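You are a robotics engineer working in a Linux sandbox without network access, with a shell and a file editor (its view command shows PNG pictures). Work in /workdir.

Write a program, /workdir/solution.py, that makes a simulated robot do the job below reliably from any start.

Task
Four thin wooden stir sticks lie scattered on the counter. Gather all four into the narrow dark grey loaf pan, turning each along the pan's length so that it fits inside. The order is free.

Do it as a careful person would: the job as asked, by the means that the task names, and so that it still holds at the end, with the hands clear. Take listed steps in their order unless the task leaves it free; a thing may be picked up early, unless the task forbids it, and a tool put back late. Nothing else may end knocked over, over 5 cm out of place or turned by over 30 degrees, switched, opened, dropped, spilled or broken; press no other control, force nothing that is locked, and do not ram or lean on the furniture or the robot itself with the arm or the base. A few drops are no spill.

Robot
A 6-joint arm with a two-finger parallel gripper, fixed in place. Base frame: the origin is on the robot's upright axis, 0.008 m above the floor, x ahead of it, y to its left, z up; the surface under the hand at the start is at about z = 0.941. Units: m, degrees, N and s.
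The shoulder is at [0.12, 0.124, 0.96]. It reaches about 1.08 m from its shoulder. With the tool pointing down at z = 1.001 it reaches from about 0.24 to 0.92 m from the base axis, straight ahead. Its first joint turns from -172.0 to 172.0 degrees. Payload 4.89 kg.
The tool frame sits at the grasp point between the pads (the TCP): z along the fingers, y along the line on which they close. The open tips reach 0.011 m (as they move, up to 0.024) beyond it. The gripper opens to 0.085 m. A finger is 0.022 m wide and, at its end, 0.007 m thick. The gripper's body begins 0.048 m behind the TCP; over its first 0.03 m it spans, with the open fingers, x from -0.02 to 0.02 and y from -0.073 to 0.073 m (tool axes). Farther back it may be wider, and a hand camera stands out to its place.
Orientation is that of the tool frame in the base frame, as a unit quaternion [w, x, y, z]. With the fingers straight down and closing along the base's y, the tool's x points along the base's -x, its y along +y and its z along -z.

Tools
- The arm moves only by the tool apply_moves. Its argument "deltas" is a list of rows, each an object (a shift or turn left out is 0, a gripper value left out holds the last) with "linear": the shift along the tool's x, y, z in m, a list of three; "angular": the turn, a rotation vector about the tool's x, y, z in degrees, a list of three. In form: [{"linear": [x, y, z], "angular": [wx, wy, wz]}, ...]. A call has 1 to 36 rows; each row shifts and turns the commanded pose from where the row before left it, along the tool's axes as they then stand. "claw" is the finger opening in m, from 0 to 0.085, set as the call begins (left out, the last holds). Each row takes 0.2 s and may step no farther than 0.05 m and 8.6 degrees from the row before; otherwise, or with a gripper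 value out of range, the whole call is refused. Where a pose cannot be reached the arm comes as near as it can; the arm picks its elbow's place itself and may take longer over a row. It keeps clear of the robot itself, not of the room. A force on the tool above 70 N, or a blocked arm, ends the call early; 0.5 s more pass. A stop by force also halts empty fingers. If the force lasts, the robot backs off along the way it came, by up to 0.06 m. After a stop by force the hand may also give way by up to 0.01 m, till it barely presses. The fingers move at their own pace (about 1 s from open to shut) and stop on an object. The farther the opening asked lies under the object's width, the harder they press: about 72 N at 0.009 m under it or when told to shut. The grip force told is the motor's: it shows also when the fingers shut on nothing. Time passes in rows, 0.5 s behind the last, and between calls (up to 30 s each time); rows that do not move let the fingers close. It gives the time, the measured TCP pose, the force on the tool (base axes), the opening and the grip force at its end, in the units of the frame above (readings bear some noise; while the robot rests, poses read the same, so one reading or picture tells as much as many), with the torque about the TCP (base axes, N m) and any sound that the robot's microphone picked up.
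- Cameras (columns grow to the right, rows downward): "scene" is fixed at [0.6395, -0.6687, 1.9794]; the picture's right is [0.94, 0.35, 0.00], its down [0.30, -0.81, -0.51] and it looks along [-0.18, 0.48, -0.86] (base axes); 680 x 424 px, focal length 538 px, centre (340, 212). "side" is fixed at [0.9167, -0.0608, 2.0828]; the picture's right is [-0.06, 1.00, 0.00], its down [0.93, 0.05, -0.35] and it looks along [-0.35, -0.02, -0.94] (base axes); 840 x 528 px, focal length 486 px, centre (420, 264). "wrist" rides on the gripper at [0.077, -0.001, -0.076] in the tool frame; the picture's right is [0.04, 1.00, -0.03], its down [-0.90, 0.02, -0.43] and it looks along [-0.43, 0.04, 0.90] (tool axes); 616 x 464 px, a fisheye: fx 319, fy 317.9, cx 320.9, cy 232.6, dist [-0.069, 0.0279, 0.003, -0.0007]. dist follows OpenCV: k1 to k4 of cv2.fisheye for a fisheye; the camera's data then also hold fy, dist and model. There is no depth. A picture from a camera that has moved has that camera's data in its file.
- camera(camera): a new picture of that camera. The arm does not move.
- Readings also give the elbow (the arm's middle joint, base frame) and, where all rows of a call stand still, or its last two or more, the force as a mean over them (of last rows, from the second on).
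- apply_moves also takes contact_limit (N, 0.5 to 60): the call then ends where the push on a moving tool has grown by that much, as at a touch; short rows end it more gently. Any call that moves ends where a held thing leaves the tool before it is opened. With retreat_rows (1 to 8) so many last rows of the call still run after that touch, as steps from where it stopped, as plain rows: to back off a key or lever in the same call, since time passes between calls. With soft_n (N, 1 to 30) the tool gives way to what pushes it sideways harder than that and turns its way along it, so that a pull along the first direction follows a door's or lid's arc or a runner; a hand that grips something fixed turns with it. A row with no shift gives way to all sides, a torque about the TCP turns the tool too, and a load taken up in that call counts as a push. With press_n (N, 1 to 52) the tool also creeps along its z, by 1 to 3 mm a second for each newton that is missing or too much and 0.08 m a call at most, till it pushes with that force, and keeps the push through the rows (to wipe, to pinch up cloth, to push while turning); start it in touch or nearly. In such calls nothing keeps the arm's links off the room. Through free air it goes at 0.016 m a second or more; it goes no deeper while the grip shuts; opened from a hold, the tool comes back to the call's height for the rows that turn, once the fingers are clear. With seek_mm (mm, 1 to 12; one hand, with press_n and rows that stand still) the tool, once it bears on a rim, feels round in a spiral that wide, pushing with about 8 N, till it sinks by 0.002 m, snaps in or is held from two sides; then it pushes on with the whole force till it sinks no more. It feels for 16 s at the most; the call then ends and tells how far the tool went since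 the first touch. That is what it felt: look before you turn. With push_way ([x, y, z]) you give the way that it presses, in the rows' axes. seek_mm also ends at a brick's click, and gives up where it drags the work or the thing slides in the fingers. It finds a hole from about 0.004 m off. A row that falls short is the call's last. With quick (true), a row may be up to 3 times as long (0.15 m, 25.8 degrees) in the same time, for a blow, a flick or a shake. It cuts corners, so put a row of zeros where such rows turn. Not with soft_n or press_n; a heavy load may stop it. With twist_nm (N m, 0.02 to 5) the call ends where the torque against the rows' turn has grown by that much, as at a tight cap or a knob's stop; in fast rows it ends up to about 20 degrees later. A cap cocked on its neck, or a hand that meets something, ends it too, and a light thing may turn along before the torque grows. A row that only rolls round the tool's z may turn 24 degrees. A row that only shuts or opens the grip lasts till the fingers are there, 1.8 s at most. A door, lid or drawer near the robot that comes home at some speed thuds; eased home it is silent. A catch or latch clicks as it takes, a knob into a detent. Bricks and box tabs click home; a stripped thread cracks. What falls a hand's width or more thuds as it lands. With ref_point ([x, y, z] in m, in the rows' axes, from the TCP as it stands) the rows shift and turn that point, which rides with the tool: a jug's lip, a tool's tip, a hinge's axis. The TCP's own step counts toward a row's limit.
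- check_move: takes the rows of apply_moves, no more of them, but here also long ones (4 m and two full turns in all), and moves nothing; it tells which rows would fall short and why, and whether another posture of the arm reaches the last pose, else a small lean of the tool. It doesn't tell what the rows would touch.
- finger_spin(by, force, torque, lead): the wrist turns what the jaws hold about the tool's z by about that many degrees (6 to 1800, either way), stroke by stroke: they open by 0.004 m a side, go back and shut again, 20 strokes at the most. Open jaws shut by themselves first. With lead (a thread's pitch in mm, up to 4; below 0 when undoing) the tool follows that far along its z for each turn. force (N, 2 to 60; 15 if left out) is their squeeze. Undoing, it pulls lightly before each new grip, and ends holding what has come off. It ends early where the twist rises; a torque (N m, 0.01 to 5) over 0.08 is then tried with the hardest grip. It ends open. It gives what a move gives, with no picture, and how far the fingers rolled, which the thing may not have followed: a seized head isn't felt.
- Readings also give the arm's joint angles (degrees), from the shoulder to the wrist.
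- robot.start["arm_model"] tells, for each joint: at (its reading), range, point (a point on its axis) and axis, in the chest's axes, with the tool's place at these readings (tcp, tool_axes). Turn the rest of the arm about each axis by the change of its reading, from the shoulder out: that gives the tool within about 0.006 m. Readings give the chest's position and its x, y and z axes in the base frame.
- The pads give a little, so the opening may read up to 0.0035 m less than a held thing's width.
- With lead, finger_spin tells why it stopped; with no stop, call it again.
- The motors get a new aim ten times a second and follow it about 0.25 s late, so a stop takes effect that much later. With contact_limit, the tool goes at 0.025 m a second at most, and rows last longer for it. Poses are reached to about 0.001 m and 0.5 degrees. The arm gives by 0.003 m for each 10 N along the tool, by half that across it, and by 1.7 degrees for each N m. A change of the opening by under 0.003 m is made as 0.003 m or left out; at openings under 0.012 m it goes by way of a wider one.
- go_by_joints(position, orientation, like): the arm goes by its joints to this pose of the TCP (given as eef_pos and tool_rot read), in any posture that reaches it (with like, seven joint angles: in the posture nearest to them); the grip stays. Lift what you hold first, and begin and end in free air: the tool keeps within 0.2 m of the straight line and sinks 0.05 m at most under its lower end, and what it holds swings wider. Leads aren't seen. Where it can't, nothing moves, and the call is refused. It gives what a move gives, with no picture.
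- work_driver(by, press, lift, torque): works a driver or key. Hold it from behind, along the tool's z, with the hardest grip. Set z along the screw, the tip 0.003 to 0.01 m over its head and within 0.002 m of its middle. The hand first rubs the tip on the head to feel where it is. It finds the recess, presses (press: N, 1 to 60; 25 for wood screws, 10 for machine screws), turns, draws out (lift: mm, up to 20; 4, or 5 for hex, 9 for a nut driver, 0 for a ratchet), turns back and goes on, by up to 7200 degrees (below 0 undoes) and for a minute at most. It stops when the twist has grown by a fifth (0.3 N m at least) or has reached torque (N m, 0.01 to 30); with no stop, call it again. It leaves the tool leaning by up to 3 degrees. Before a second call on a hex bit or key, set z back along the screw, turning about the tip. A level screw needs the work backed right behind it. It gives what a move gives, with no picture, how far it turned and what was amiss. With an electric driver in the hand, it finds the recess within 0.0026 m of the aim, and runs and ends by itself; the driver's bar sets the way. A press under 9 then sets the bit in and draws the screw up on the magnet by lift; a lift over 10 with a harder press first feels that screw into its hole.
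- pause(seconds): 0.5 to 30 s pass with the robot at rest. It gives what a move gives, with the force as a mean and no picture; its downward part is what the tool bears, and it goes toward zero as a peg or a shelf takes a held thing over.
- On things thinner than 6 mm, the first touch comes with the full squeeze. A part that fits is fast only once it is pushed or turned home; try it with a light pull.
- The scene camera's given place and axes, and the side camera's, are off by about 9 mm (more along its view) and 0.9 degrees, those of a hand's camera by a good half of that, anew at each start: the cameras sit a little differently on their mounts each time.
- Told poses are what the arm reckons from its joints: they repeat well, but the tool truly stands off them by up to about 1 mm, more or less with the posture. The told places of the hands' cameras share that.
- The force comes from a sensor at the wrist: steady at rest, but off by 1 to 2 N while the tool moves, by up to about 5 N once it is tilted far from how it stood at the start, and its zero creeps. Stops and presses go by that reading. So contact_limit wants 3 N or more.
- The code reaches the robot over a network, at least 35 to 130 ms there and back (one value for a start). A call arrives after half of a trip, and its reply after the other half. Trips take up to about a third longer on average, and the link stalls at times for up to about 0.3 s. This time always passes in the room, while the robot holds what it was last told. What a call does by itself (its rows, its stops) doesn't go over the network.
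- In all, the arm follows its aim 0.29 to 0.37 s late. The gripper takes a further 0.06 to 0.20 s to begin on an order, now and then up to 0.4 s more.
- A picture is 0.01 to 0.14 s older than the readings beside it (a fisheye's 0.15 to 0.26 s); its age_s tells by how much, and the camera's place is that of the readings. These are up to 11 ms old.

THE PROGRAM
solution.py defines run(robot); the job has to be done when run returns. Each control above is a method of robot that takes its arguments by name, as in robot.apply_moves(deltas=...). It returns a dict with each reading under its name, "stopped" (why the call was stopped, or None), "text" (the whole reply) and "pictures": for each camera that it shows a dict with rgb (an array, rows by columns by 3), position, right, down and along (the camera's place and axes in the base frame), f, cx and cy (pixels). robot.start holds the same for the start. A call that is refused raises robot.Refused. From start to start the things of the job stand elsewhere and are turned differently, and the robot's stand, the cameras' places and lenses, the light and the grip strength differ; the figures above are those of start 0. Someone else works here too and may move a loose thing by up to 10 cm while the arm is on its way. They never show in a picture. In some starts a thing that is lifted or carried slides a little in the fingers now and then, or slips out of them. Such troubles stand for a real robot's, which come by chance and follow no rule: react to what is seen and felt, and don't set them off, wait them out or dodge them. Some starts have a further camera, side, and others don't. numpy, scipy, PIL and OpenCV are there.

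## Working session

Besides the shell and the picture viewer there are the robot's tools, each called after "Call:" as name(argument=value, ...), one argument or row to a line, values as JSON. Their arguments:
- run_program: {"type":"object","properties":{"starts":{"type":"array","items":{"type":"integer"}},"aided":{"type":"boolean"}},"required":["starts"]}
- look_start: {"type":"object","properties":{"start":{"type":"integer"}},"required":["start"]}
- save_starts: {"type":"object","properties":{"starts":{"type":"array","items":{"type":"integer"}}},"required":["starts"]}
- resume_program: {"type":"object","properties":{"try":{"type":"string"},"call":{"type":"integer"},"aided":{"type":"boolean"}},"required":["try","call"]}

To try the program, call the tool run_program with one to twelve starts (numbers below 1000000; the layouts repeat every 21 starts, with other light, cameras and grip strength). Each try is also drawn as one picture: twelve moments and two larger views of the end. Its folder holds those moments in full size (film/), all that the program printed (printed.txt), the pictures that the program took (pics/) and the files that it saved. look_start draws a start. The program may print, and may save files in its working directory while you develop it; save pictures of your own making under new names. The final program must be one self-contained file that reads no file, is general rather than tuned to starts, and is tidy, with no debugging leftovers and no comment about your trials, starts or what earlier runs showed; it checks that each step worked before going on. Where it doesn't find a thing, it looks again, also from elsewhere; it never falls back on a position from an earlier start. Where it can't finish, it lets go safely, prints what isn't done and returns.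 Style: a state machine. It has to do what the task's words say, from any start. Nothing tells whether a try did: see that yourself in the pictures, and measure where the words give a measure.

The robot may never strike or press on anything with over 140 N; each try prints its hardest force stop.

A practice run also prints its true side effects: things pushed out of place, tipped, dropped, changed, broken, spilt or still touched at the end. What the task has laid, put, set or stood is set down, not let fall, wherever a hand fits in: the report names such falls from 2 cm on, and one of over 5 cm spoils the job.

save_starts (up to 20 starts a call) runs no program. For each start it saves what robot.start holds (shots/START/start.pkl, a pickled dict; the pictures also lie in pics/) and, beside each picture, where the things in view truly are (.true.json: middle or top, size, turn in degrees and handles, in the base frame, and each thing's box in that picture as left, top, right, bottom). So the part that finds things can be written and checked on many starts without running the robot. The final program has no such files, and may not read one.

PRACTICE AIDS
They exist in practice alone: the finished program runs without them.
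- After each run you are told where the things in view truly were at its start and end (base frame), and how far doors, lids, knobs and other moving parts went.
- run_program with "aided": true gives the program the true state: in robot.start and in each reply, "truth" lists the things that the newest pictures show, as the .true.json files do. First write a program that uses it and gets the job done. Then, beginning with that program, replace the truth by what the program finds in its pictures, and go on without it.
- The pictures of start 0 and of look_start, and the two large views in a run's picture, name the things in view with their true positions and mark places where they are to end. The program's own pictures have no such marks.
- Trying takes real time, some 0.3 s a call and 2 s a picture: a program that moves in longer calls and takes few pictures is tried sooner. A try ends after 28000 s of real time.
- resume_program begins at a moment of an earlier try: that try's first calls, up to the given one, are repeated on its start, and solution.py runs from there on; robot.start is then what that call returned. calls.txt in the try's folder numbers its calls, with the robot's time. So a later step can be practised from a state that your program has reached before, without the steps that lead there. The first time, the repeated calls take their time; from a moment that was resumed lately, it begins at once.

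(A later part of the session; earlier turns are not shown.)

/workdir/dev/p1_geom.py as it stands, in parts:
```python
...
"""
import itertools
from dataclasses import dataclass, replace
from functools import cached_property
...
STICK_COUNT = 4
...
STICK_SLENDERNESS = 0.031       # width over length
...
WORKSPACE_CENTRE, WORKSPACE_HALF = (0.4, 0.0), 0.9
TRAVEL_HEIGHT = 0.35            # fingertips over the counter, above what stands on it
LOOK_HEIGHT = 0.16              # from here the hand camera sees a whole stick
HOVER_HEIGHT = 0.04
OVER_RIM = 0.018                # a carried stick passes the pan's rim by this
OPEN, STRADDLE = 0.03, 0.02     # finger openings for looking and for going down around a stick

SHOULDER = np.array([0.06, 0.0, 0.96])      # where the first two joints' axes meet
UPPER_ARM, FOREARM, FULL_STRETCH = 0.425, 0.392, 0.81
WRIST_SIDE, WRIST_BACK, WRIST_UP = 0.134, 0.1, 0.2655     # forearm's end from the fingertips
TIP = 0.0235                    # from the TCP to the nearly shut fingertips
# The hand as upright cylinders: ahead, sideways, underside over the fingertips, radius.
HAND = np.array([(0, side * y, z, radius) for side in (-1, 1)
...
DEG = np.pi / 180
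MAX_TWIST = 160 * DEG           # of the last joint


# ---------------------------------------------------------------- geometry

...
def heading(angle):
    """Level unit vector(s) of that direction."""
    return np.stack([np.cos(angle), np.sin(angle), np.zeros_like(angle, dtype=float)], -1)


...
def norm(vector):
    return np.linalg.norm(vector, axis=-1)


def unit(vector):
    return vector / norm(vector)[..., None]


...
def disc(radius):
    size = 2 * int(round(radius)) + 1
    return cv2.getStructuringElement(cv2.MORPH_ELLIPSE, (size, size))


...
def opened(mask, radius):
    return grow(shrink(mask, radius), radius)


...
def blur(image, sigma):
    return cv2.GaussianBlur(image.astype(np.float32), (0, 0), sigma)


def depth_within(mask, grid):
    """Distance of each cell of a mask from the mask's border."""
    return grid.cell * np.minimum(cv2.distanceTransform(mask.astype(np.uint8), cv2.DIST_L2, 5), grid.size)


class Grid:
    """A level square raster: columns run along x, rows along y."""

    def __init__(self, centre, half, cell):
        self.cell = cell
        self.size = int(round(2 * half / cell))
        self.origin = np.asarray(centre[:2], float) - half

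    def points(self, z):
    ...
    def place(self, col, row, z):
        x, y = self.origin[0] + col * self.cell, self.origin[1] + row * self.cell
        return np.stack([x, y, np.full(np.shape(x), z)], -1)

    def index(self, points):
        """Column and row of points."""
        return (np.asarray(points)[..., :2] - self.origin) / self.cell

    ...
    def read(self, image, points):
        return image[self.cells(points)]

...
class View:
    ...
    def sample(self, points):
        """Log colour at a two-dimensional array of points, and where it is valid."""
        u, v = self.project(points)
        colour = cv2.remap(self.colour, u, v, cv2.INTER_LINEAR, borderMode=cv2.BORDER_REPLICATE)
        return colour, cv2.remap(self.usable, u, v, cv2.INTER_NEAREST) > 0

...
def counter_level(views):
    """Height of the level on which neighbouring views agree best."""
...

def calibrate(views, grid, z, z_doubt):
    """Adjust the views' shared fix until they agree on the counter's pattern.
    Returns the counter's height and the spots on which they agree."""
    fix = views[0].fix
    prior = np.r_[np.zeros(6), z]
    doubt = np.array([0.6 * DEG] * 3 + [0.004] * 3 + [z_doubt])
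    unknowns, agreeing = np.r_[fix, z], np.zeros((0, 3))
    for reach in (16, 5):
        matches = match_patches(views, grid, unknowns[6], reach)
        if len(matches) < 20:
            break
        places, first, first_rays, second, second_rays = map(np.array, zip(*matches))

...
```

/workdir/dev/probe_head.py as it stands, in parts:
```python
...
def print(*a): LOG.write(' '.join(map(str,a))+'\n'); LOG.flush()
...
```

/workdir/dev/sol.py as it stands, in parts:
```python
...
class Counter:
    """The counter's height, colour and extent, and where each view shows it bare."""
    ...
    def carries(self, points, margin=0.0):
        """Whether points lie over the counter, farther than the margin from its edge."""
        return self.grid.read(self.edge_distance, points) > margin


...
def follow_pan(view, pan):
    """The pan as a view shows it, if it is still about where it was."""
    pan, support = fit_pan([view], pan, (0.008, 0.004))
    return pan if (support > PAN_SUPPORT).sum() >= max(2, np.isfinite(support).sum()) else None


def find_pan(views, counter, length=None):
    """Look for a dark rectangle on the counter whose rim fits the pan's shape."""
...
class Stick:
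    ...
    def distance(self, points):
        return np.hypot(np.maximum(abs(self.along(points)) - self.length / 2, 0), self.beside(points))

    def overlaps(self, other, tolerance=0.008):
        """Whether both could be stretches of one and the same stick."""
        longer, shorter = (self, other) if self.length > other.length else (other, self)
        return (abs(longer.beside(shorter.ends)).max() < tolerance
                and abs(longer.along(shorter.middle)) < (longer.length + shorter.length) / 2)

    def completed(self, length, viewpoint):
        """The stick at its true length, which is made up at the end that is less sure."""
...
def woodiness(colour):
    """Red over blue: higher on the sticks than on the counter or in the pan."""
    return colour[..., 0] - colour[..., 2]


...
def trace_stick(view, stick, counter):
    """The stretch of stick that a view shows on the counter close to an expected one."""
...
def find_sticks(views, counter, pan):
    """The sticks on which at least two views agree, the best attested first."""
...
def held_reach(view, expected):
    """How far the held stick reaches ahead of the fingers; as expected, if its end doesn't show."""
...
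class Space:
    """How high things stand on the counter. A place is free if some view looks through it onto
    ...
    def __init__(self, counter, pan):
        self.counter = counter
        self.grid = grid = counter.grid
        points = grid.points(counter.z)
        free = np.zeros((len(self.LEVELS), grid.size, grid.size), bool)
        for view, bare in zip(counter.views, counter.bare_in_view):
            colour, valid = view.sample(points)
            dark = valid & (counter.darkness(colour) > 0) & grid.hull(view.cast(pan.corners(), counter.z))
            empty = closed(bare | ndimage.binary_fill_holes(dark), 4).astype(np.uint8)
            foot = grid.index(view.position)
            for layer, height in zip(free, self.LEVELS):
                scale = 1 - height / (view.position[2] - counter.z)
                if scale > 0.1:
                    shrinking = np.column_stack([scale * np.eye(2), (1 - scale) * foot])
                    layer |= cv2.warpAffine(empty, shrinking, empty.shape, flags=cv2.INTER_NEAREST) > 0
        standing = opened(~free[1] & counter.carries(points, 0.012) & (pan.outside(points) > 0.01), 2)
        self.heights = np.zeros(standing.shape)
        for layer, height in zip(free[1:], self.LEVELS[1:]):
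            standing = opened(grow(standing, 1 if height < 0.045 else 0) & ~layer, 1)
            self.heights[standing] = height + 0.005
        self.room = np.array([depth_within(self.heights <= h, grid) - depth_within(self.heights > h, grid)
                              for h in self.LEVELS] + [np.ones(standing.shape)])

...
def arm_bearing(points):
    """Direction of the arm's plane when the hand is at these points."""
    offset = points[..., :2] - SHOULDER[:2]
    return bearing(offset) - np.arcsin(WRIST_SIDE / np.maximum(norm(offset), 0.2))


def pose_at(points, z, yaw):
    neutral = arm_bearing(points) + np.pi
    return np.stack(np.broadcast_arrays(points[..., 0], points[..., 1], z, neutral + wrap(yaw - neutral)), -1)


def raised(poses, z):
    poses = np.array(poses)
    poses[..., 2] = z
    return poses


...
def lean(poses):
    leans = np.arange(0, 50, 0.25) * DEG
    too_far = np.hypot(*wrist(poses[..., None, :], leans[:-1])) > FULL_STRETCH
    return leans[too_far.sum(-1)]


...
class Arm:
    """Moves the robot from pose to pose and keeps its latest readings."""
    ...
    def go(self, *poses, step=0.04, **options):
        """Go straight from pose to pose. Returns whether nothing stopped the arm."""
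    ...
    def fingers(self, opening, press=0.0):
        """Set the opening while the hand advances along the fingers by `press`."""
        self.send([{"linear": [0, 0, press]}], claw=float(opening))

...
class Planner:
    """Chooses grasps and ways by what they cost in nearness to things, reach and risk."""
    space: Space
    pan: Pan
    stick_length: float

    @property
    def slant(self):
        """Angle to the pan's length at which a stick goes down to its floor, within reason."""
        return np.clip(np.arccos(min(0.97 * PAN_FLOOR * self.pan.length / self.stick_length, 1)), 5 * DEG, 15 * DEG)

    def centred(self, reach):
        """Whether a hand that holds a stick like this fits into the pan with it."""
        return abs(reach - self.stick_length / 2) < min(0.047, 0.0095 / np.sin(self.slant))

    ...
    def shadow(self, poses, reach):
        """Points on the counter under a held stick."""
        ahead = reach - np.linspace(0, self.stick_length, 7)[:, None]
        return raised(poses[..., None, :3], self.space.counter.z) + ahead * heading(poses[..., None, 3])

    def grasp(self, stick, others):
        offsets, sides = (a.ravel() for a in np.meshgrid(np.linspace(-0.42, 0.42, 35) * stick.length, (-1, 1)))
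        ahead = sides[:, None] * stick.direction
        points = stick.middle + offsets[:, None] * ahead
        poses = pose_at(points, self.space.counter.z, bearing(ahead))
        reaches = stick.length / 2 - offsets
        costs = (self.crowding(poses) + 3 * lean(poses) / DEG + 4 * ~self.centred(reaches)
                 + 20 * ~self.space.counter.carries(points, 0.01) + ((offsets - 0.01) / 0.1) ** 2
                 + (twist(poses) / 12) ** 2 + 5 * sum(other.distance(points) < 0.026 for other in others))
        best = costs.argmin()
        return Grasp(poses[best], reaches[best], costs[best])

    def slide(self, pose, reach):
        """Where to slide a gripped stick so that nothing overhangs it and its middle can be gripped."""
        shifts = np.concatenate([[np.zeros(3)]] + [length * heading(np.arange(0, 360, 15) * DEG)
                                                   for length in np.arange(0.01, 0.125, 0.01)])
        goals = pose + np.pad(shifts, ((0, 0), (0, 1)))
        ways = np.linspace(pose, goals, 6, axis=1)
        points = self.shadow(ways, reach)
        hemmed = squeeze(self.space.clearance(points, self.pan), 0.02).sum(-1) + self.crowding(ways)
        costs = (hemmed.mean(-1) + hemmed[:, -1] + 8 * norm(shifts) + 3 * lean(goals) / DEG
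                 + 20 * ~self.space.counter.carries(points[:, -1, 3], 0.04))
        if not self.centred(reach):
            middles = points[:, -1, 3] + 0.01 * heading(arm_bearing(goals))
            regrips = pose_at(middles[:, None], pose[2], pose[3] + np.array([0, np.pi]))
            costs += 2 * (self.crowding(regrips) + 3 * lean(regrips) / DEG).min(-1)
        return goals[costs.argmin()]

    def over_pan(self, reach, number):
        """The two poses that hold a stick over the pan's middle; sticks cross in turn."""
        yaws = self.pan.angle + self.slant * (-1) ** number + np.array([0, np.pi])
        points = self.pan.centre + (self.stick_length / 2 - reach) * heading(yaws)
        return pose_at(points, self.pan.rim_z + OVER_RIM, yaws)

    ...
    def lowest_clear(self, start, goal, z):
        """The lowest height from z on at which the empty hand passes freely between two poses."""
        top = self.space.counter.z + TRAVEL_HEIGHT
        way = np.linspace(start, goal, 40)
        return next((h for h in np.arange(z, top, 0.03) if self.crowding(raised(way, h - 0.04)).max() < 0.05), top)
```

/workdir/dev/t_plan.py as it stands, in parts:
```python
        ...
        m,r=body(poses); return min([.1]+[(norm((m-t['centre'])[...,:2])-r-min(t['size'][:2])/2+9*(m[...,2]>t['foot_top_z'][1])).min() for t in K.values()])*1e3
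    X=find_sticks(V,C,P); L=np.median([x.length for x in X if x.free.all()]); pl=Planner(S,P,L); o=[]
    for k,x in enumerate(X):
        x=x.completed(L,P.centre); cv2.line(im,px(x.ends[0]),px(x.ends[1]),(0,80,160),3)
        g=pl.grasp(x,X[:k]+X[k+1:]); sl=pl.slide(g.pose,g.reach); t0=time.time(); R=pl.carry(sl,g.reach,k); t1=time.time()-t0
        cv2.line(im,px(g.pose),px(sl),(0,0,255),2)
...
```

View /workdir/dev/m.png

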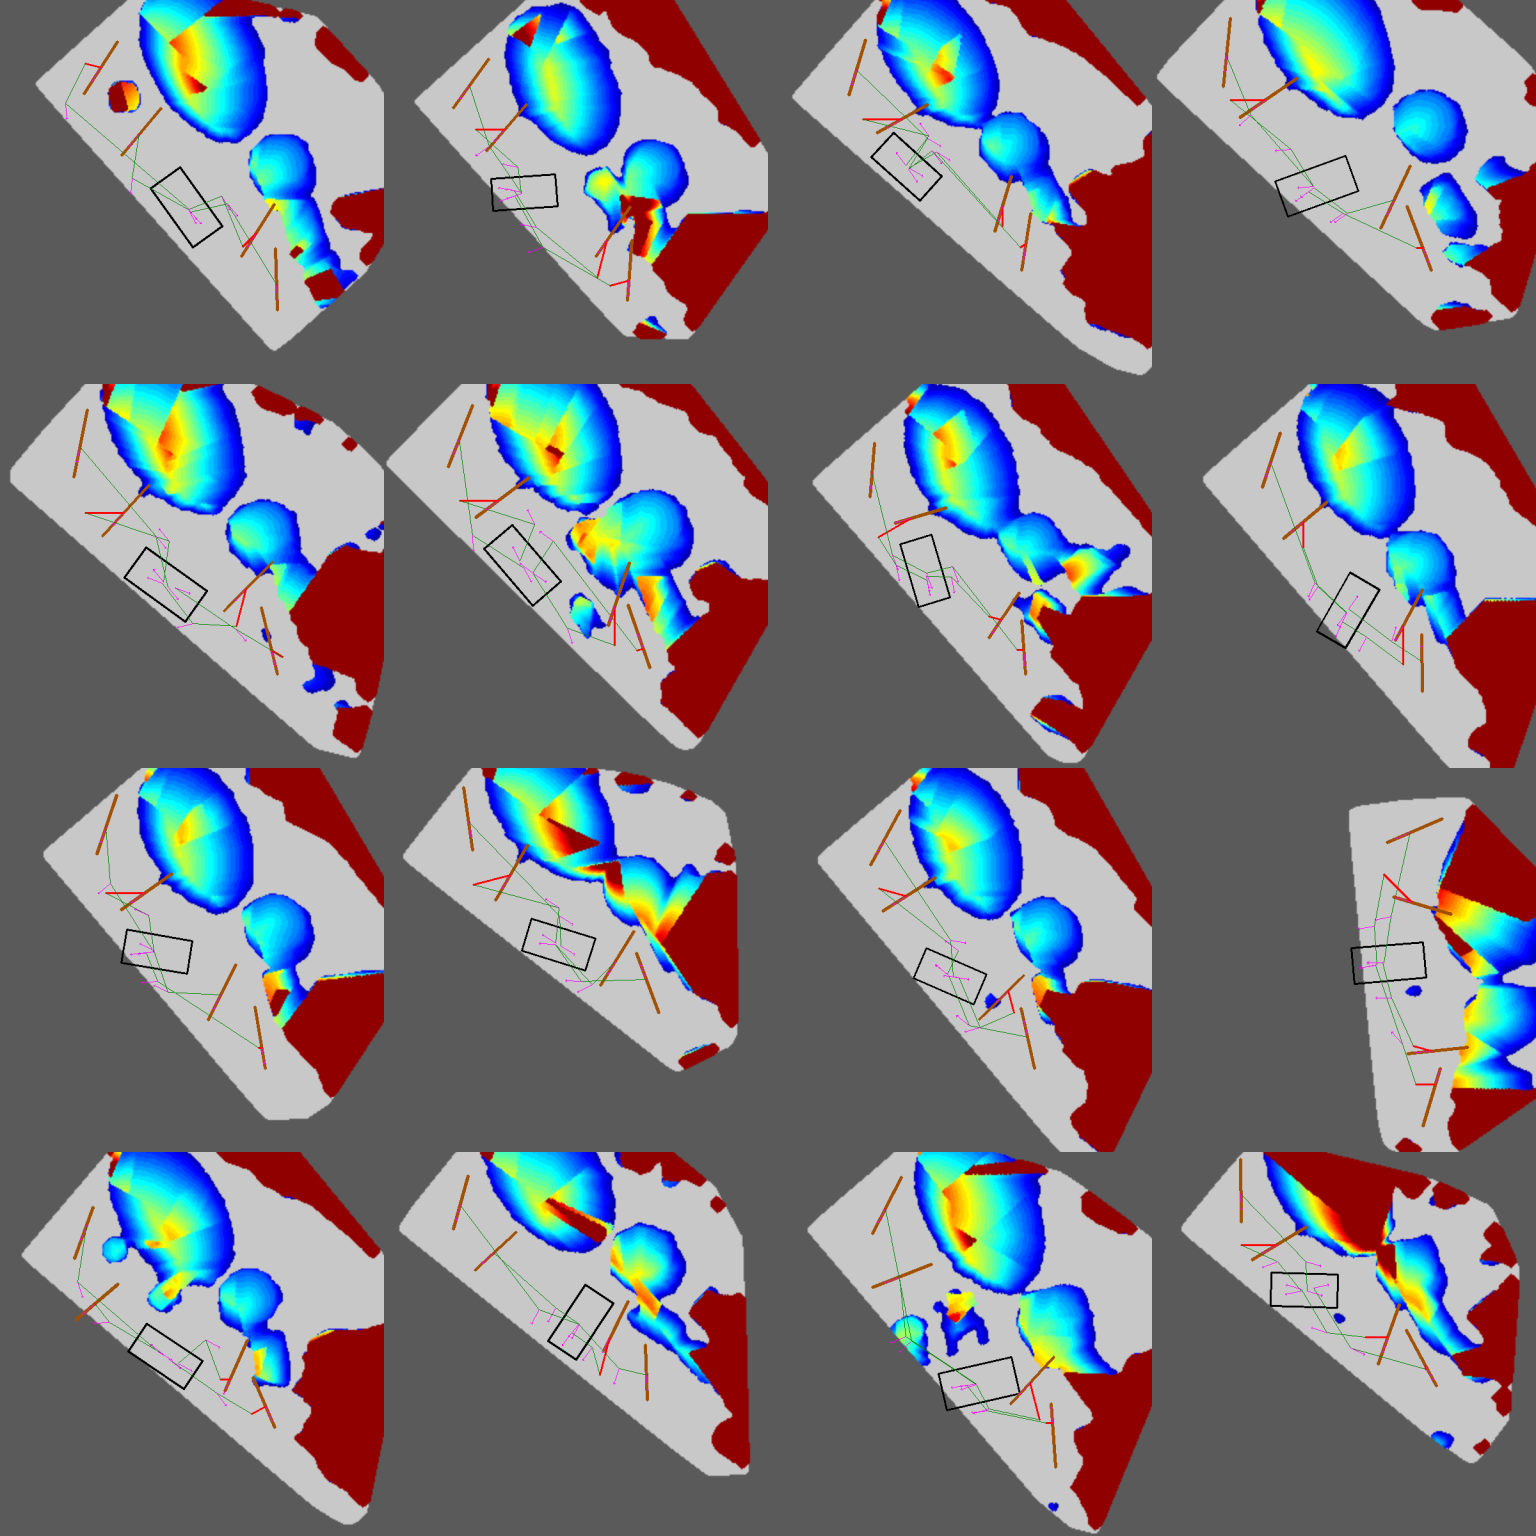

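```bash
cd /workdir/dev; python - <<'E'
s=open('p1_geom.py').read()
a=s.index("def depth_within"); b=s.index("class Grid")
s=s[:a]+'''def depth_within(mask, grid):
    """Distance of each cell from the mask's border, negative outside the mask."""
    inside, outside = (cv2.distanceTransform(m.astype(np.uint8), cv2.DIST_L2, 5) for m in (mask, ~mask))
    return grid.cell * np.clip(inside - outside, -grid.size, grid.size)


'''+s[b:]
s=s.replace("def calibrate(views, grid, z, z_doubt):","def calibrate(views, z, z_doubt):").replace("    fix = views[0].fix\n","    grid = Grid(WORKSPACE_CENTRE, WORKSPACE_HALF, 0.002)\n    fix = views[0].fix\n")
s=s.replace("HOVER_HEIGHT = 0.04\n","")
s=s.replace("MAX_TWIST = 160 * DEG           # of the last joint\n","""MAX_TWIST = 160 * DEG           # of the last joint
# Rings of viewpoints (distance from the shoulder, twist); a repeated survey takes the other set.
SURVEYS = (((0.4, 0), (0.7, 110 * DEG)), ((0.48, -60 * DEG), (0.76, -120 * DEG)))
""")
open('p1_geom.py','w').write(s)
s=open('p5_space.py').read()
s=s.replace('''[depth_within(self.heights <= h, grid) - depth_within(self.heights > h, grid)
                              for h in self.LEVELS] + [np.ones(standing.shape)])''','''[depth_within(self.heights <= h, grid) for h in (*self.LEVELS, np.inf)])''')
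open('p5_space.py','w').write(s)
s=open('p7_plan.py').read()
s=s.replace("def grasp(self, stick, others):","def grasp(self, stick, others):\n        \"\"\"The best grasp of a stick: near its middle if possible, else near an end to slide it.\"\"\"")
s=s.replace('''5 * sum(other.distance(points) < 0.026 for other in others))''','''5 * sum(other.distance(points) < 0.026 for other in others)
                 + sum(norm(poses - failed) < 0.02 for failed in self.failed_grasps))''')
s=s.replace("    stick_length: float\n","    stick_length: float\n    failed_grasps: list\n")
s=s.replace("def slide(self, pose, reach):","def slide(self, pose, reach, others):")
s=s.replace("costs = (hemmed.mean(-1) + hemmed[:, -1] + 8 * norm(shifts) + 3 * lean(goals) / DEG\n","costs = (hemmed.max(-1) + hemmed[:, -1] + 12 * norm(shifts) + 3 * lean(goals) / DEG\n                 + sum(other.distance(points).min((1, 2)) < 0.015 for other in others)\n")
open('p7_plan.py','w').write(s)
s=open('p4_sticks.py').read()
s+='''def wood_in_pan(view, pan):
    """From a view straight into the pan: the area of wood in it, and where wood crosses its rim."""
    grid = Grid(pan.centre, 0.6 * pan.length, 0.001)
    points = grid.points(pan.rim_z)
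    colour, valid = view.sample(points)
    depth = -pan.outside(points)
    inside = opened(valid & (depth > 0.0045), 8)
    woodier, lighter = (cv2.morphologyEx(np.where(inside, blur(image, 1), np.float32(9)), cv2.MORPH_TOPHAT, disc(13))
                        for image in (woodiness(colour), colour[..., 0]))
    wood = opened(inside & (woodier > 0.2) & (woodier + lighter > 0.5), 1)
    return wood.sum() * grid.cell ** 2, points[wood & (depth < 0.006)]


'''
open('p4_sticks.py','w').write(s)
s=open('t_plan.py').read()
s=s.replace("Planner(S,P,L)","Planner(S,P,L,[])").replace("pl.slide(g.pose,g.reach)","pl.slide(g.pose,g.reach,X[:k]+X[k+1:])")
open('t_plan.py','w').write(s)
E
cat > p8_job.py <<'E'
# ---------------------------------------------------------------- the state machine

class GiveUp(Exception):
    """The job can't be finished."""


class Job:
    """Each state is a method that returns the next state, or None when the job is done."""

    def __init__(self, robot):
        self.arm = Arm(robot)
        self.visits = collections.Counter()
        self.counter = self.plan = None
        self.waiting = []               # sticks on the counter, apart from the one in work
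        self.stick = self.grasp = None  # the one in work
        self.placed = 0
        self.wood_seen = 0.0            # in the pan, at the last look

    def work(self):
        state = self.find_counter
        while state:
            name = state.__name__
            self.visits[name] += 1
            if self.visits[name] > MAX_VISITS.get(name, 24):
                raise GiveUp(f"no progress in the step '{name}'")
            state = state()

    # Getting to know the place

    def find_counter(self):
        z = self.arm.pose[2] + 0.09
        self.move(raised(self.arm.pose, z))
        for direction in np.array([0, -40, 40]) * DEG:
            row = SHOULDER + 0.45 * heading(direction) + np.outer((0.08, 0, -0.08), heading(direction + np.pi / 2))
            views = self.tour(pose_at(row, z, direction + np.pi))
            level, spots = calibrate(views, counter_level(views), 0.02)
            if len(spots) >= MIN_SPOTS:
                self.counter = Counter(level, views, spots)
                return self.survey
        raise GiveUp("no counter in sight")

    def survey(self):
        z = self.counter.z + TRAVEL_HEIGHT
        self.move(raised(self.arm.pose, z), claw=0.085)
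        stops = []
        for radius, twisted in SURVEYS[1 - self.visits["survey"] % 2]:
            ring = SHOULDER + radius * heading(np.arange(-3, 4) * 0.26 / radius)
            ring = ring[self.counter.carries(ring, -0.1)]
            stops += list(pose_at(ring, z, arm_bearing(ring) + np.pi + twisted))
        if not self.take_stock(self.tour(stops), self.counter.z):
            return self.survey
        return self.choose

    def feel_counter(self):
        """Touch the counter beside a stick, and read the survey again with that true height."""
        self.travel(raised(self.grasp.pose, self.counter.z + LOOK_HEIGHT))
        if not self.touch_down(0.025):
            raise GiveUp("the counter is not where it seems to be")
        z = self.arm.pose[2]
        self.move(raised(self.arm.pose, z + LOOK_HEIGHT))
        return self.choose if self.take_stock(self.counter.views, z) else self.survey

    # Taking a stick

    def choose(self):
        if not self.waiting:
            return None if self.placed >= STICK_COUNT else self.survey
        grasps = [self.plan.grasp(stick, [other for other in self.waiting if other is not stick])
                  for stick in self.waiting]
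        easiest = np.argmin([grasp.cost for grasp in grasps])
        self.stick, self.grasp = self.waiting.pop(easiest), grasps[easiest]
        return self.approach if self.visits["feel_counter"] else self.feel_counter

    def approach(self):
        self.travel(raised(self.grasp.pose, self.counter.z + LOOK_HEIGHT))
        stick = self.see_stick()
        if stick is None:
            return self.search_stick
        planned = self.grasp.pose
        self.stick, self.grasp = stick, self.plan.grasp(stick, self.waiting)
        return self.descend if norm(self.grasp.pose - planned) < 0.04 else self.approach

    def descend(self):
        if not self.touch_down(0.006):
            self.plan.failed_grasps.append(self.grasp.pose)
            self.waiting.append(self.stick)
            return self.search_pan
        stick = self.see_stick()
        moved = stick is not None and stick.free.any() and norm(stick.middle - self.stick.middle) > 0.012
        return self.approach if moved else self.grip

    def grip(self):
        """The fingers close while they bear on the counter, or they would ride over the stick."""
        width = STICK_SLENDERNESS * self.plan.stick_length
        self.arm.fingers(width + 0.0035, press=0.001)
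        for lying_width in (width, width / 2):
            self.arm.fingers(lying_width - 0.0015)
            if self.arm.holding:
                return self.slide
        self.plan.failed_grasps.append(self.grasp.pose)
        self.arm.fingers(STRADDLE, press=-0.003)
        return self.approach

    def slide(self):
        """Draw the stick clear of its neighbours; if it is held by an end, leave it there."""
        start = self.arm.pose
        goal = self.plan.slide(start, self.grasp.reach, self.waiting)
        for pose in (start, goal):
            if not self.bring(raised(pose, start[2] + 0.003), step=0.01):
                return self.search_stick
        if self.plan.centred(self.grasp.reach):
            return self.carry
        self.arm.fingers(STRADDLE, press=0.002)
        self.waiting.append(Stick(self.stick.ends + (goal - start)[:3], self.stick.free))
        return self.choose

    # Putting it into the pan

    def carry(self):
        if self.bring(*self.plan.carry(self.arm.pose, self.grasp.reach, self.placed), step=0.03):
            return self.aim
        return self.search_stick

    def aim(self):
        view = self.arm.look()
        pan = follow_pan(view, self.plan.pan)
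        if pan is None:
            return self.search_pan
        self.plan.pan = pan
        self.grasp.reach = held_reach(view, self.grasp.reach)
        return self.lower

    def lower(self):
        above = min(self.plan.over_pan(self.grasp.reach, self.placed), key=lambda pose: norm(pose - self.arm.pose))
        if not self.bring(above, raised(above, self.counter.z + 0.003), step=0.004, contact_limit=3):
            return self.search_stick
        if self.arm.pose[2] < self.plan.pan.rim_z - 0.008:
            return self.release
        return self.search_pan if self.bring(above, step=0.01) else self.search_stick

    def release(self):
        self.arm.fingers(0.015, press=-0.001)
        self.move(raised(self.arm.pose, self.plan.pan.rim_z + 0.03), step=0.015)
        return self.inspect

    def inspect(self):
        """Look straight into the pan: the stick has to lie within the rim."""
        yaw = self.arm.pose[3]
        self.travel(pose_at(self.plan.pan.centre - CAMERA_AHEAD * heading(yaw), self.counter.z + 0.22, yaw))
        view = self.arm.look()
        self.plan.pan = follow_pan(view, self.plan.pan) or self.plan.pan
        wood, crossings = wood_in_pan(view, self.plan.pan)
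        self.wood_seen, self.crossings = wood, crossings
        self.placed += 1
        return self.choose

    # Looking for what is missing

    def search_stick(self):
        views = self.look_around(self.stick.middle)
        found = [stick.completed(self.plan.stick_length, self.stick.middle)
                 for stick in find_sticks(views, self.counter, self.plan.pan)]
        new = [stick for stick in found if not any(stick.overlaps(other) for other in self.waiting)]
        self.waiting += new
        return self.inspect if not new and self.plan.pan.outside(self.stick.middle) < 0.05 else self.choose

    def search_pan(self):
        pan = find_pan(self.look_around(self.plan.pan.centre), self.counter, self.plan.pan.length)
        if pan is None:
            return self.search_pan
        self.plan.pan = pan
        return self.carry if self.arm.holding else self.choose

    # Steps that several states share

    def move(self, *poses, **options):
        if not self.arm.go(*poses, **options):
            raise GiveUp(f"the arm was stopped: {self.arm.reading['stopped']}")

    def bring(self, *poses, **options):
        """Move with a stick in the hand. Returns whether it is still there."""
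        self.arm.go(*poses, **options)
        self.stick = Stick(self.plan.shadow(self.arm.pose, self.grasp.reach)[[0, -1]], self.stick.free)
        return self.arm.holding

    def travel(self, goal):
        """Take the empty hand up, across and down to a pose."""
        start = self.arm.pose
        z = self.plan.lowest_clear(start, goal, goal[2])
        if start[2] < z:
            self.move(raised(start, z), step=0.025)
        self.move(raised(goal, z), goal, claw=OPEN)

    def tour(self, poses):
        """Take a picture at each pose, the nearest first."""
        poses, views = list(poses), []
        while poses:
            self.move(poses.pop(np.argmin(norm((poses - self.arm.pose) * (1, 1, 1, 0.3)))))
            views.append(self.arm.look())
        return views

    def look_around(self, place):
        """Three pictures from high around a place, from other sides each time."""
        z = self.counter.z + TRAVEL_HEIGHT
        self.move(raised(self.arm.pose, z), step=0.025)
        points = place + 0.08 * heading(self.visits.total() + np.array([0, 120, 240]) * DEG)
        outward = (points - SHOULDER) * (1, 1, 0)
        points = SHOULDER + unit(outward) * np.clip(norm(outward), 0.34, 0.76)[:, None]
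        return self.tour(pose_at(points, z, arm_bearing(points) + np.pi))

    def touch_down(self, doubt):
        """Lower the fingers around the stick. Returns whether they met the counter in due place."""
        pose, z = self.grasp.pose, self.counter.z
        self.move(raised(pose, self.arm.pose[2]), raised(pose, self.plan.pan.rim_z + OVER_RIM), step=0.02,
                  claw=STRADDLE)
        return (self.arm.go(raised(pose, z + doubt), step=0.005, contact_limit=5)
                and not self.arm.go(raised(pose, z - doubt), step=0.001, contact_limit=4))

    def see_stick(self):
        view = self.arm.look()
        stick = trace_stick(view, self.stick, self.counter)
        return stick and stick.completed(self.plan.stick_length, view.position)

    def take_stock(self, views, z):
        """Find counter, pan, sticks and free space in a survey. Returns whether that worked."""
        z, spots = calibrate(views, z, 1e-4 if self.visits["feel_counter"] else 0.02)
        if len(spots) < MIN_SPOTS:
            return False
        counter = Counter(z, views, spots)
        pan = find_pan(views, counter)
        sticks = find_sticks(views, counter, pan)[:STICK_COUNT] if pan else []
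        if not sticks:
            return False
        length = np.median([stick.length for stick in sticks if stick.free.all()]
                           or [max(stick.length for stick in sticks)])
        self.counter = counter
        self.plan = Planner(Space(counter, pan), pan, length, [])
        self.waiting = [stick.completed(length, SHOULDER) for stick in sticks]
        return True


def run(robot):
    job = Job(robot)
    try:
        job.work()
        print("All four sticks lie in the pan.")
    except (GiveUp, robot.Refused) as reason:
        print(f"Not done: {STICK_COUNT - job.placed} of the sticks are not in the pan ({reason}).")
E
python - <<'E'
s=open('/workdir/dev/p1_geom.py').read()
s=s.replace("import itertools\n","import collections\nimport itertools\n").replace("dataclass, replace","dataclass")
s=s.replace("# The hand as upright","CAMERA_AHEAD = 0.077\n# The hand as upright")
s=s.replace("\nSHOULDER =","MIN_SPOTS = 50                  # of the counter's grain, on which the views have to agree\nMAX_VISITS = {\"survey\": 4, \"search_pan\": 8, \"search_stick\": 10}\n\nSHOULDER =")
open('/workdir/dev/p1_geom.py','w').write(s)
E
echo "from dataclasses import replace" >> data.py
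cat > dbg.py <<'E'


# ======== development wrapper (not part of the final file)
import pickle as _pk, time as _tm, traceback as _tb, functools as _ft
np.set_printoptions(suppress=True, precision=4, linewidth=250)
_run = run
def run(robot):
    LOG = open('log.txt', 'w'); data = []; S = {'state': 'start', 'seq': []}
    def log(*a): LOG.write(' '.join(map(str, a)) + '\n'); LOG.flush()
    send, look = Arm.send, Arm.look
    def send2(self, rows, **o):
        ok = send(self, rows, **o); r = self.reading
        log('   t%.1f n%d' % (r['time'], len(rows)), o, self.pose, 'F', r['ft_force'], 'w', r['gripper_width'], r['grasp_force'], 'j7', r['joint angles'][-1], (r['stopped'] or '')[-60:], [l for l in r['text'].split('\n') if 'heard' in l or 'short' in l])
        return ok
    def look2(self):
        v = look(self); log('   pic', len(data))
        data.append(dict(tag=S['state'], pic=v.data, tool=v.tool, fix=v.fix.copy(), z=S['job'].counter and S['job'].counter.z, pan=S['job'].plan and vars(S['job'].plan.pan).copy()))
        return v
    Arm.send, Arm.look = send2, look2
    def wrap_state(f):
        @_ft.wraps(f)
        def g(self):
            S['state'] = f.__name__; S['job'] = self; S['seq'].append(f.__name__); log(f.__name__.upper()); t = _tm.process_time()
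            if 'HOOK' in globals(): HOOK(self, f.__name__, log)
            n = f(self)
            log('   -> cpu %.1f' % (_tm.process_time() - t), 'z', self.counter and round(self.counter.z, 4), *(('pan', self.plan.pan.centre, round(self.plan.pan.angle / DEG, 1), round(self.plan.pan.length, 4), 'L', round(self.plan.stick_length, 4)) if self.plan else ()), 'wait', len(self.waiting), 'placed', self.placed,
                *(('stick', self.stick.middle, self.stick.free, 'grasp', self.grasp.pose, 'reach %.4f cost %.2f' % (self.grasp.reach, self.grasp.cost)) if self.grasp and self.stick else ()), 'wood %.0f' % (self.wood_seen * 1e6), len(getattr(self, 'crossings', [])))
            return n
        return g
    import inspect as _in, re as _re
    for name in STATES:
        if hasattr(Job, name): setattr(Job, name, wrap_state(getattr(Job, name)))
    try: _run(robot)
    except Exception: print(_tb.format_exc()[-900:])
    finally:
        j = S.get('job')
        seq = ' '.join(S['seq']).replace('find_counter survey choose feel_counter', 'INIT').replace('choose approach descend grip slide carry aim lower release inspect', 'OK')
        print(seq)
        _pk.dump(dict(views=data, heights=j.plan and j.plan.space.heights.astype(np.float16), counter=j.counter and dict(z=j.counter.z, colour=j.counter.colour, edge_distance=j.counter.edge_distance)), open('data.pkl', 'wb'))
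STATES = 'find_counter survey feel_counter choose approach descend grip slide carry aim lower release inspect search_stick search_pan rake fetch_from_rim set_aside'.split()
E
cat > mk.sh <<'E'
#!/bin/bash
# mk.sh [final|hookfile]
cd /workdir/dev; python -c "import data" || exit 1
if [ "$1" = final ]; then cp sol.py ../solution.py; else cat sol.py dbg.py $1 > ../solution.py; fi; wc -l ../solution.py
E
chmod +x mk.sh; ./mk.sh
python - <<'E'
from data import *
# dry test of the motion layer
class R:
    start=dict(eef_pos=[.47,-.05,1.247],tool_rot=[0,0,1,0],stopped=None)
    def __init__(s): s.p=np.array(s.start['eef_pos']); s.r=Rotation.from_quat([0,1,0,0])
    def apply_moves(s,deltas,**k):
        for d in deltas:
            assert norm(d['linear'])<=.05 and norm(d.get('angular',[0]*3))<=8.6,d
            s.p=s.p+s.r.apply(d['linear']); s.r=s.r*Rotation.from_rotvec(d.get('angular',[0]*3),degrees=True)
        return dict(eef_pos=s.p.tolist(),tool_rot=np.roll(s.r.as_quat(),1).tolist(),stopped=None)
a=Arm(R()); rng=np.random.default_rng(0); t0=time.time()
for k in range(50):
    p=SHOULDER+rng.uniform(.35,.85)*heading(rng.uniform(-1,.5)); g=pose_at(p,rng.uniform(.9,1.3),arm_bearing(p)+np.pi+rng.uniform(-2.7,2.7)); a.go(a.pose,g,g); assert norm(a.pose-g)<1e-6,(a.pose,g)
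print('ok',time.time()-t0)
E
```

```text
1193 ../solution.py
ok 0.3777439594268799
```

Call:
run_program(
  starts=[2,12],
)

```text
start 2: the program ran to its end; ended at 214 s after 101 calls; force stops 0; side effects: none; picture: runs/010_start2/film.png
truly, at the start (base frame, m): stir stick middle [0.806, 0.094, 0.857], turned 8.0 degrees; loaf pan middle [0.432, -0.139, 0.888], turned -48.0 degrees; stir stick middle [0.419, -0.289, 0.857], turned 61.0 degrees; stir stick middle [0.277, -0.449, 0.857], turned 17.0 degrees; stir stick middle [0.734, -0.022, 0.857], turned 17.0 degrees
truly, at the end (base frame, m): stir stick middle [0.432, -0.141, 0.866], turned -33.0 degrees; loaf pan middle [0.431, -0.139, 0.888], turned -48.0 degrees; stir stick middle [0.432, -0.139, 0.869], turned 119.0 degrees; stir stick middle [0.431, -0.14, 0.86], turned -34.0 degrees; stir stick middle [0.43, -0.141, 0.863], turned -63.0 degrees; tin lid middle [0.751, -0.216, 0.911], turned -94.0 degrees; cookie tin middle [0.751, -0.216, 0.886], turned -94.0 degrees; napkin middle [0.574, -0.413, 0.86], its own corners [[0.462, -0.455, 0.859], [0.588, -0.53, 0.859], [0.681, -0.373, 0.865], [0.557, -0.299, 0.863]], 100% lying open; butter dish cover middle [0.867, -0.053, 0.9], turned -24.0 degrees; butter middle [0.867, -0.053, 0.874], turned -24.0 degrees; butter dish middle [0.867, -0.053, 0.861], turned -24.0 degrees
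truly, parts that move: right white cupboard door turns from 0 (shut) to 92 (open) degrees: 0 at the start, 0 to 0 on the way, 0 at the end
All four sticks lie in the pan.
INIT OK OK OK OK choose

start 12: the program ran to its end; ended at 599 s after 317 calls; force stops 0; side effects: none; picture: runs/010_start12/film.png
truly, at the start (base frame, m): stir stick middle [0.812, 0.185, 0.851], turned -12.0 degrees; loaf pan middle [0.568, -0.009, 0.882], turned 113.0 degrees; stir stick middle [0.441, -0.266, 0.851], turned 58.0 degrees; stir stick middle [0.365, -0.443, 0.851], turned 29.0 degrees; stir stick middle [0.729, 0.057, 0.851], turned 46.0 degrees; tin lid middle [0.857, -0.16, 0.906], turned -36.0 degrees; napkin middle [0.654, -0.352, 0.854], its own corners [[0.549, -0.411, 0.854], [0.686, -0.465, 0.854], [0.754, -0.295, 0.859], [0.619, -0.242, 0.859]], 100% lying open
truly, at the end (base frame, m): stir stick middle [0.566, -0.01, 0.863], turned -89.0 degrees; loaf pan middle [0.566, -0.009, 0.882], turned 114.0 degrees; stir stick middle [0.582, -0.005, 0.887], turned -71.0 degrees; stir stick middle [0.566, -0.008, 0.86], turned 136.0 degrees; stir stick middle [0.643, -0.167, 0.851], turned 90.0 degrees; butter dish cover middle [0.887, 0.051, 0.894], turned -15.0 degrees; tin lid middle [0.857, -0.16, 0.906], turned -36.0 degrees; butter middle [0.887, 0.051, 0.868], turned -15.0 degrees; butter dish middle [0.887, 0.051, 0.855], turned -15.0 degrees; cookie tin middle [0.857, -0.16, 0.88], turned -36.0 degrees; pepper shaker middle [0.929, 0.167, 0.9], turned -40.0 degrees; jar lid middle [1.025, 0.056, 1.071], turned -40.0 degrees; storage jar middle [1.025, 0.056, 0.963], turned -40.0 degrees; salt shaker middle [0.965, 0.21,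 0.9], turned -40.0 degrees; napkin middle [0.654, -0.352, 0.854], its own corners [[0.549, -0.411, 0.854], [0.686, -0.465, 0.854], [0.754, -0.295, 0.859], [0.619, -0.242, 0.859]], 100% lying open
truly, parts that move: right white cupboard door turns from 0 (shut) to 92 (open) degrees: 0 at the start, 0 to 0 on the way, 0 at the end; fourth oak door turns from 0 (shut) to 105 (open) degrees: 0 at the start, 0 to 0 on the way, 0 at the end
All four sticks lie in the pan.
INIT choose approach descend grip slide carry search_stick choose approach descend grip slide carry search_stick choose approach descend grip slide carry search_stick choose approach descend grip slide carry search_stick choose approach descend grip slide carry search_stick OK choose approach descend grip approach search_stick choose approach descend grip slide carry search_stick OK choose approach descend search_pan choose approach search_stick choose approach approach descend search_pan choose approach descend grip slide choose approach search_stick choose approach search_stick inspect choose survey survey choose approach descend approach descend grip slide carry aim lower release inspect choose
```

```bash
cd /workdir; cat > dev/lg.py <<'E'
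import sys,re,glob
f=sorted(glob.glob('/workdir/runs/*_start%s/log.txt'%sys.argv[1]))[-1]; a,b=map(float,sys.argv[2:4]); t=0
for l in open(f):
    m=re.match(r'   t([\d.]+)',l)
    if m: t=float(m[1])
    if a<=t<=b:
        l=re.sub(r' +',' ',l).replace('{} ','').replace('[]','').replace("'",'').replace('contact_limit','cl').replace(' j7',' j')
        l=re.sub(r'\S*\s*\S*\s*force on the tool changed by as much as was asked\S*','TOUCH',l)
        if l.startswith(' ->') and len(sys.argv)<5: l=re.sub(r'-> cpu.*? wait','-> wait',l) if l.count('grasp') and prev in('CHOOSE','APPROACH','AIM','INSPECT') else ''
        if l[:1].isupper(): prev=l.strip(); print(prev,end=' ')
        else: print(l,end='')
E
python dev/lg.py 12 45 150
```

```text
 t45.6 n29 {claw: 0.03} [ 0.3637 -0.4373 1.0099 2.0738] F [0.4, -0.2, 0.5] w 0.0301 0.0 j -8.5 
 t47.9 n7 {claw: 0.02} [ 0.3614 -0.4345 0.9316 2.0738] F [0.3, -0.6, 0.1] w 0.0199 0.1 j -8.8 
 t51.4 n14 {cl: 5} [ 0.3614 -0.4356 0.8732 2.0738] F [0.5, -0.7, 0.3] w 0.0199 0.1 j -8.8 
 t57.5 n36 {cl: 4} [ 0.3613 -0.4355 0.8497 2.0738] F [0.2, -0.4, 0.6] w 0.0199 0.1 j -8.5 ose now lies on the rows line, as far along as the tool got 
 t59.5 n6 [ 0.3607 -0.4356 1.0097 2.0738] F [-0.1, -0.4, 0.1] w 0.0199 0.0 j -8.7 Traceback (most recent call last):
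  File "/workdir/dev/lg.py", line 9, in <module>
    if l.startswith(' ->') and len(sys.argv)<5: l=re.sub(r'-> cpu.*? wait','-> wait',l) if l.count('grasp') and prev in('CHOOSE','APPROACH','AIM','INSPECT') else ''
                                                                                                                ^^^^
NameError: name 'prev' is not defined
```

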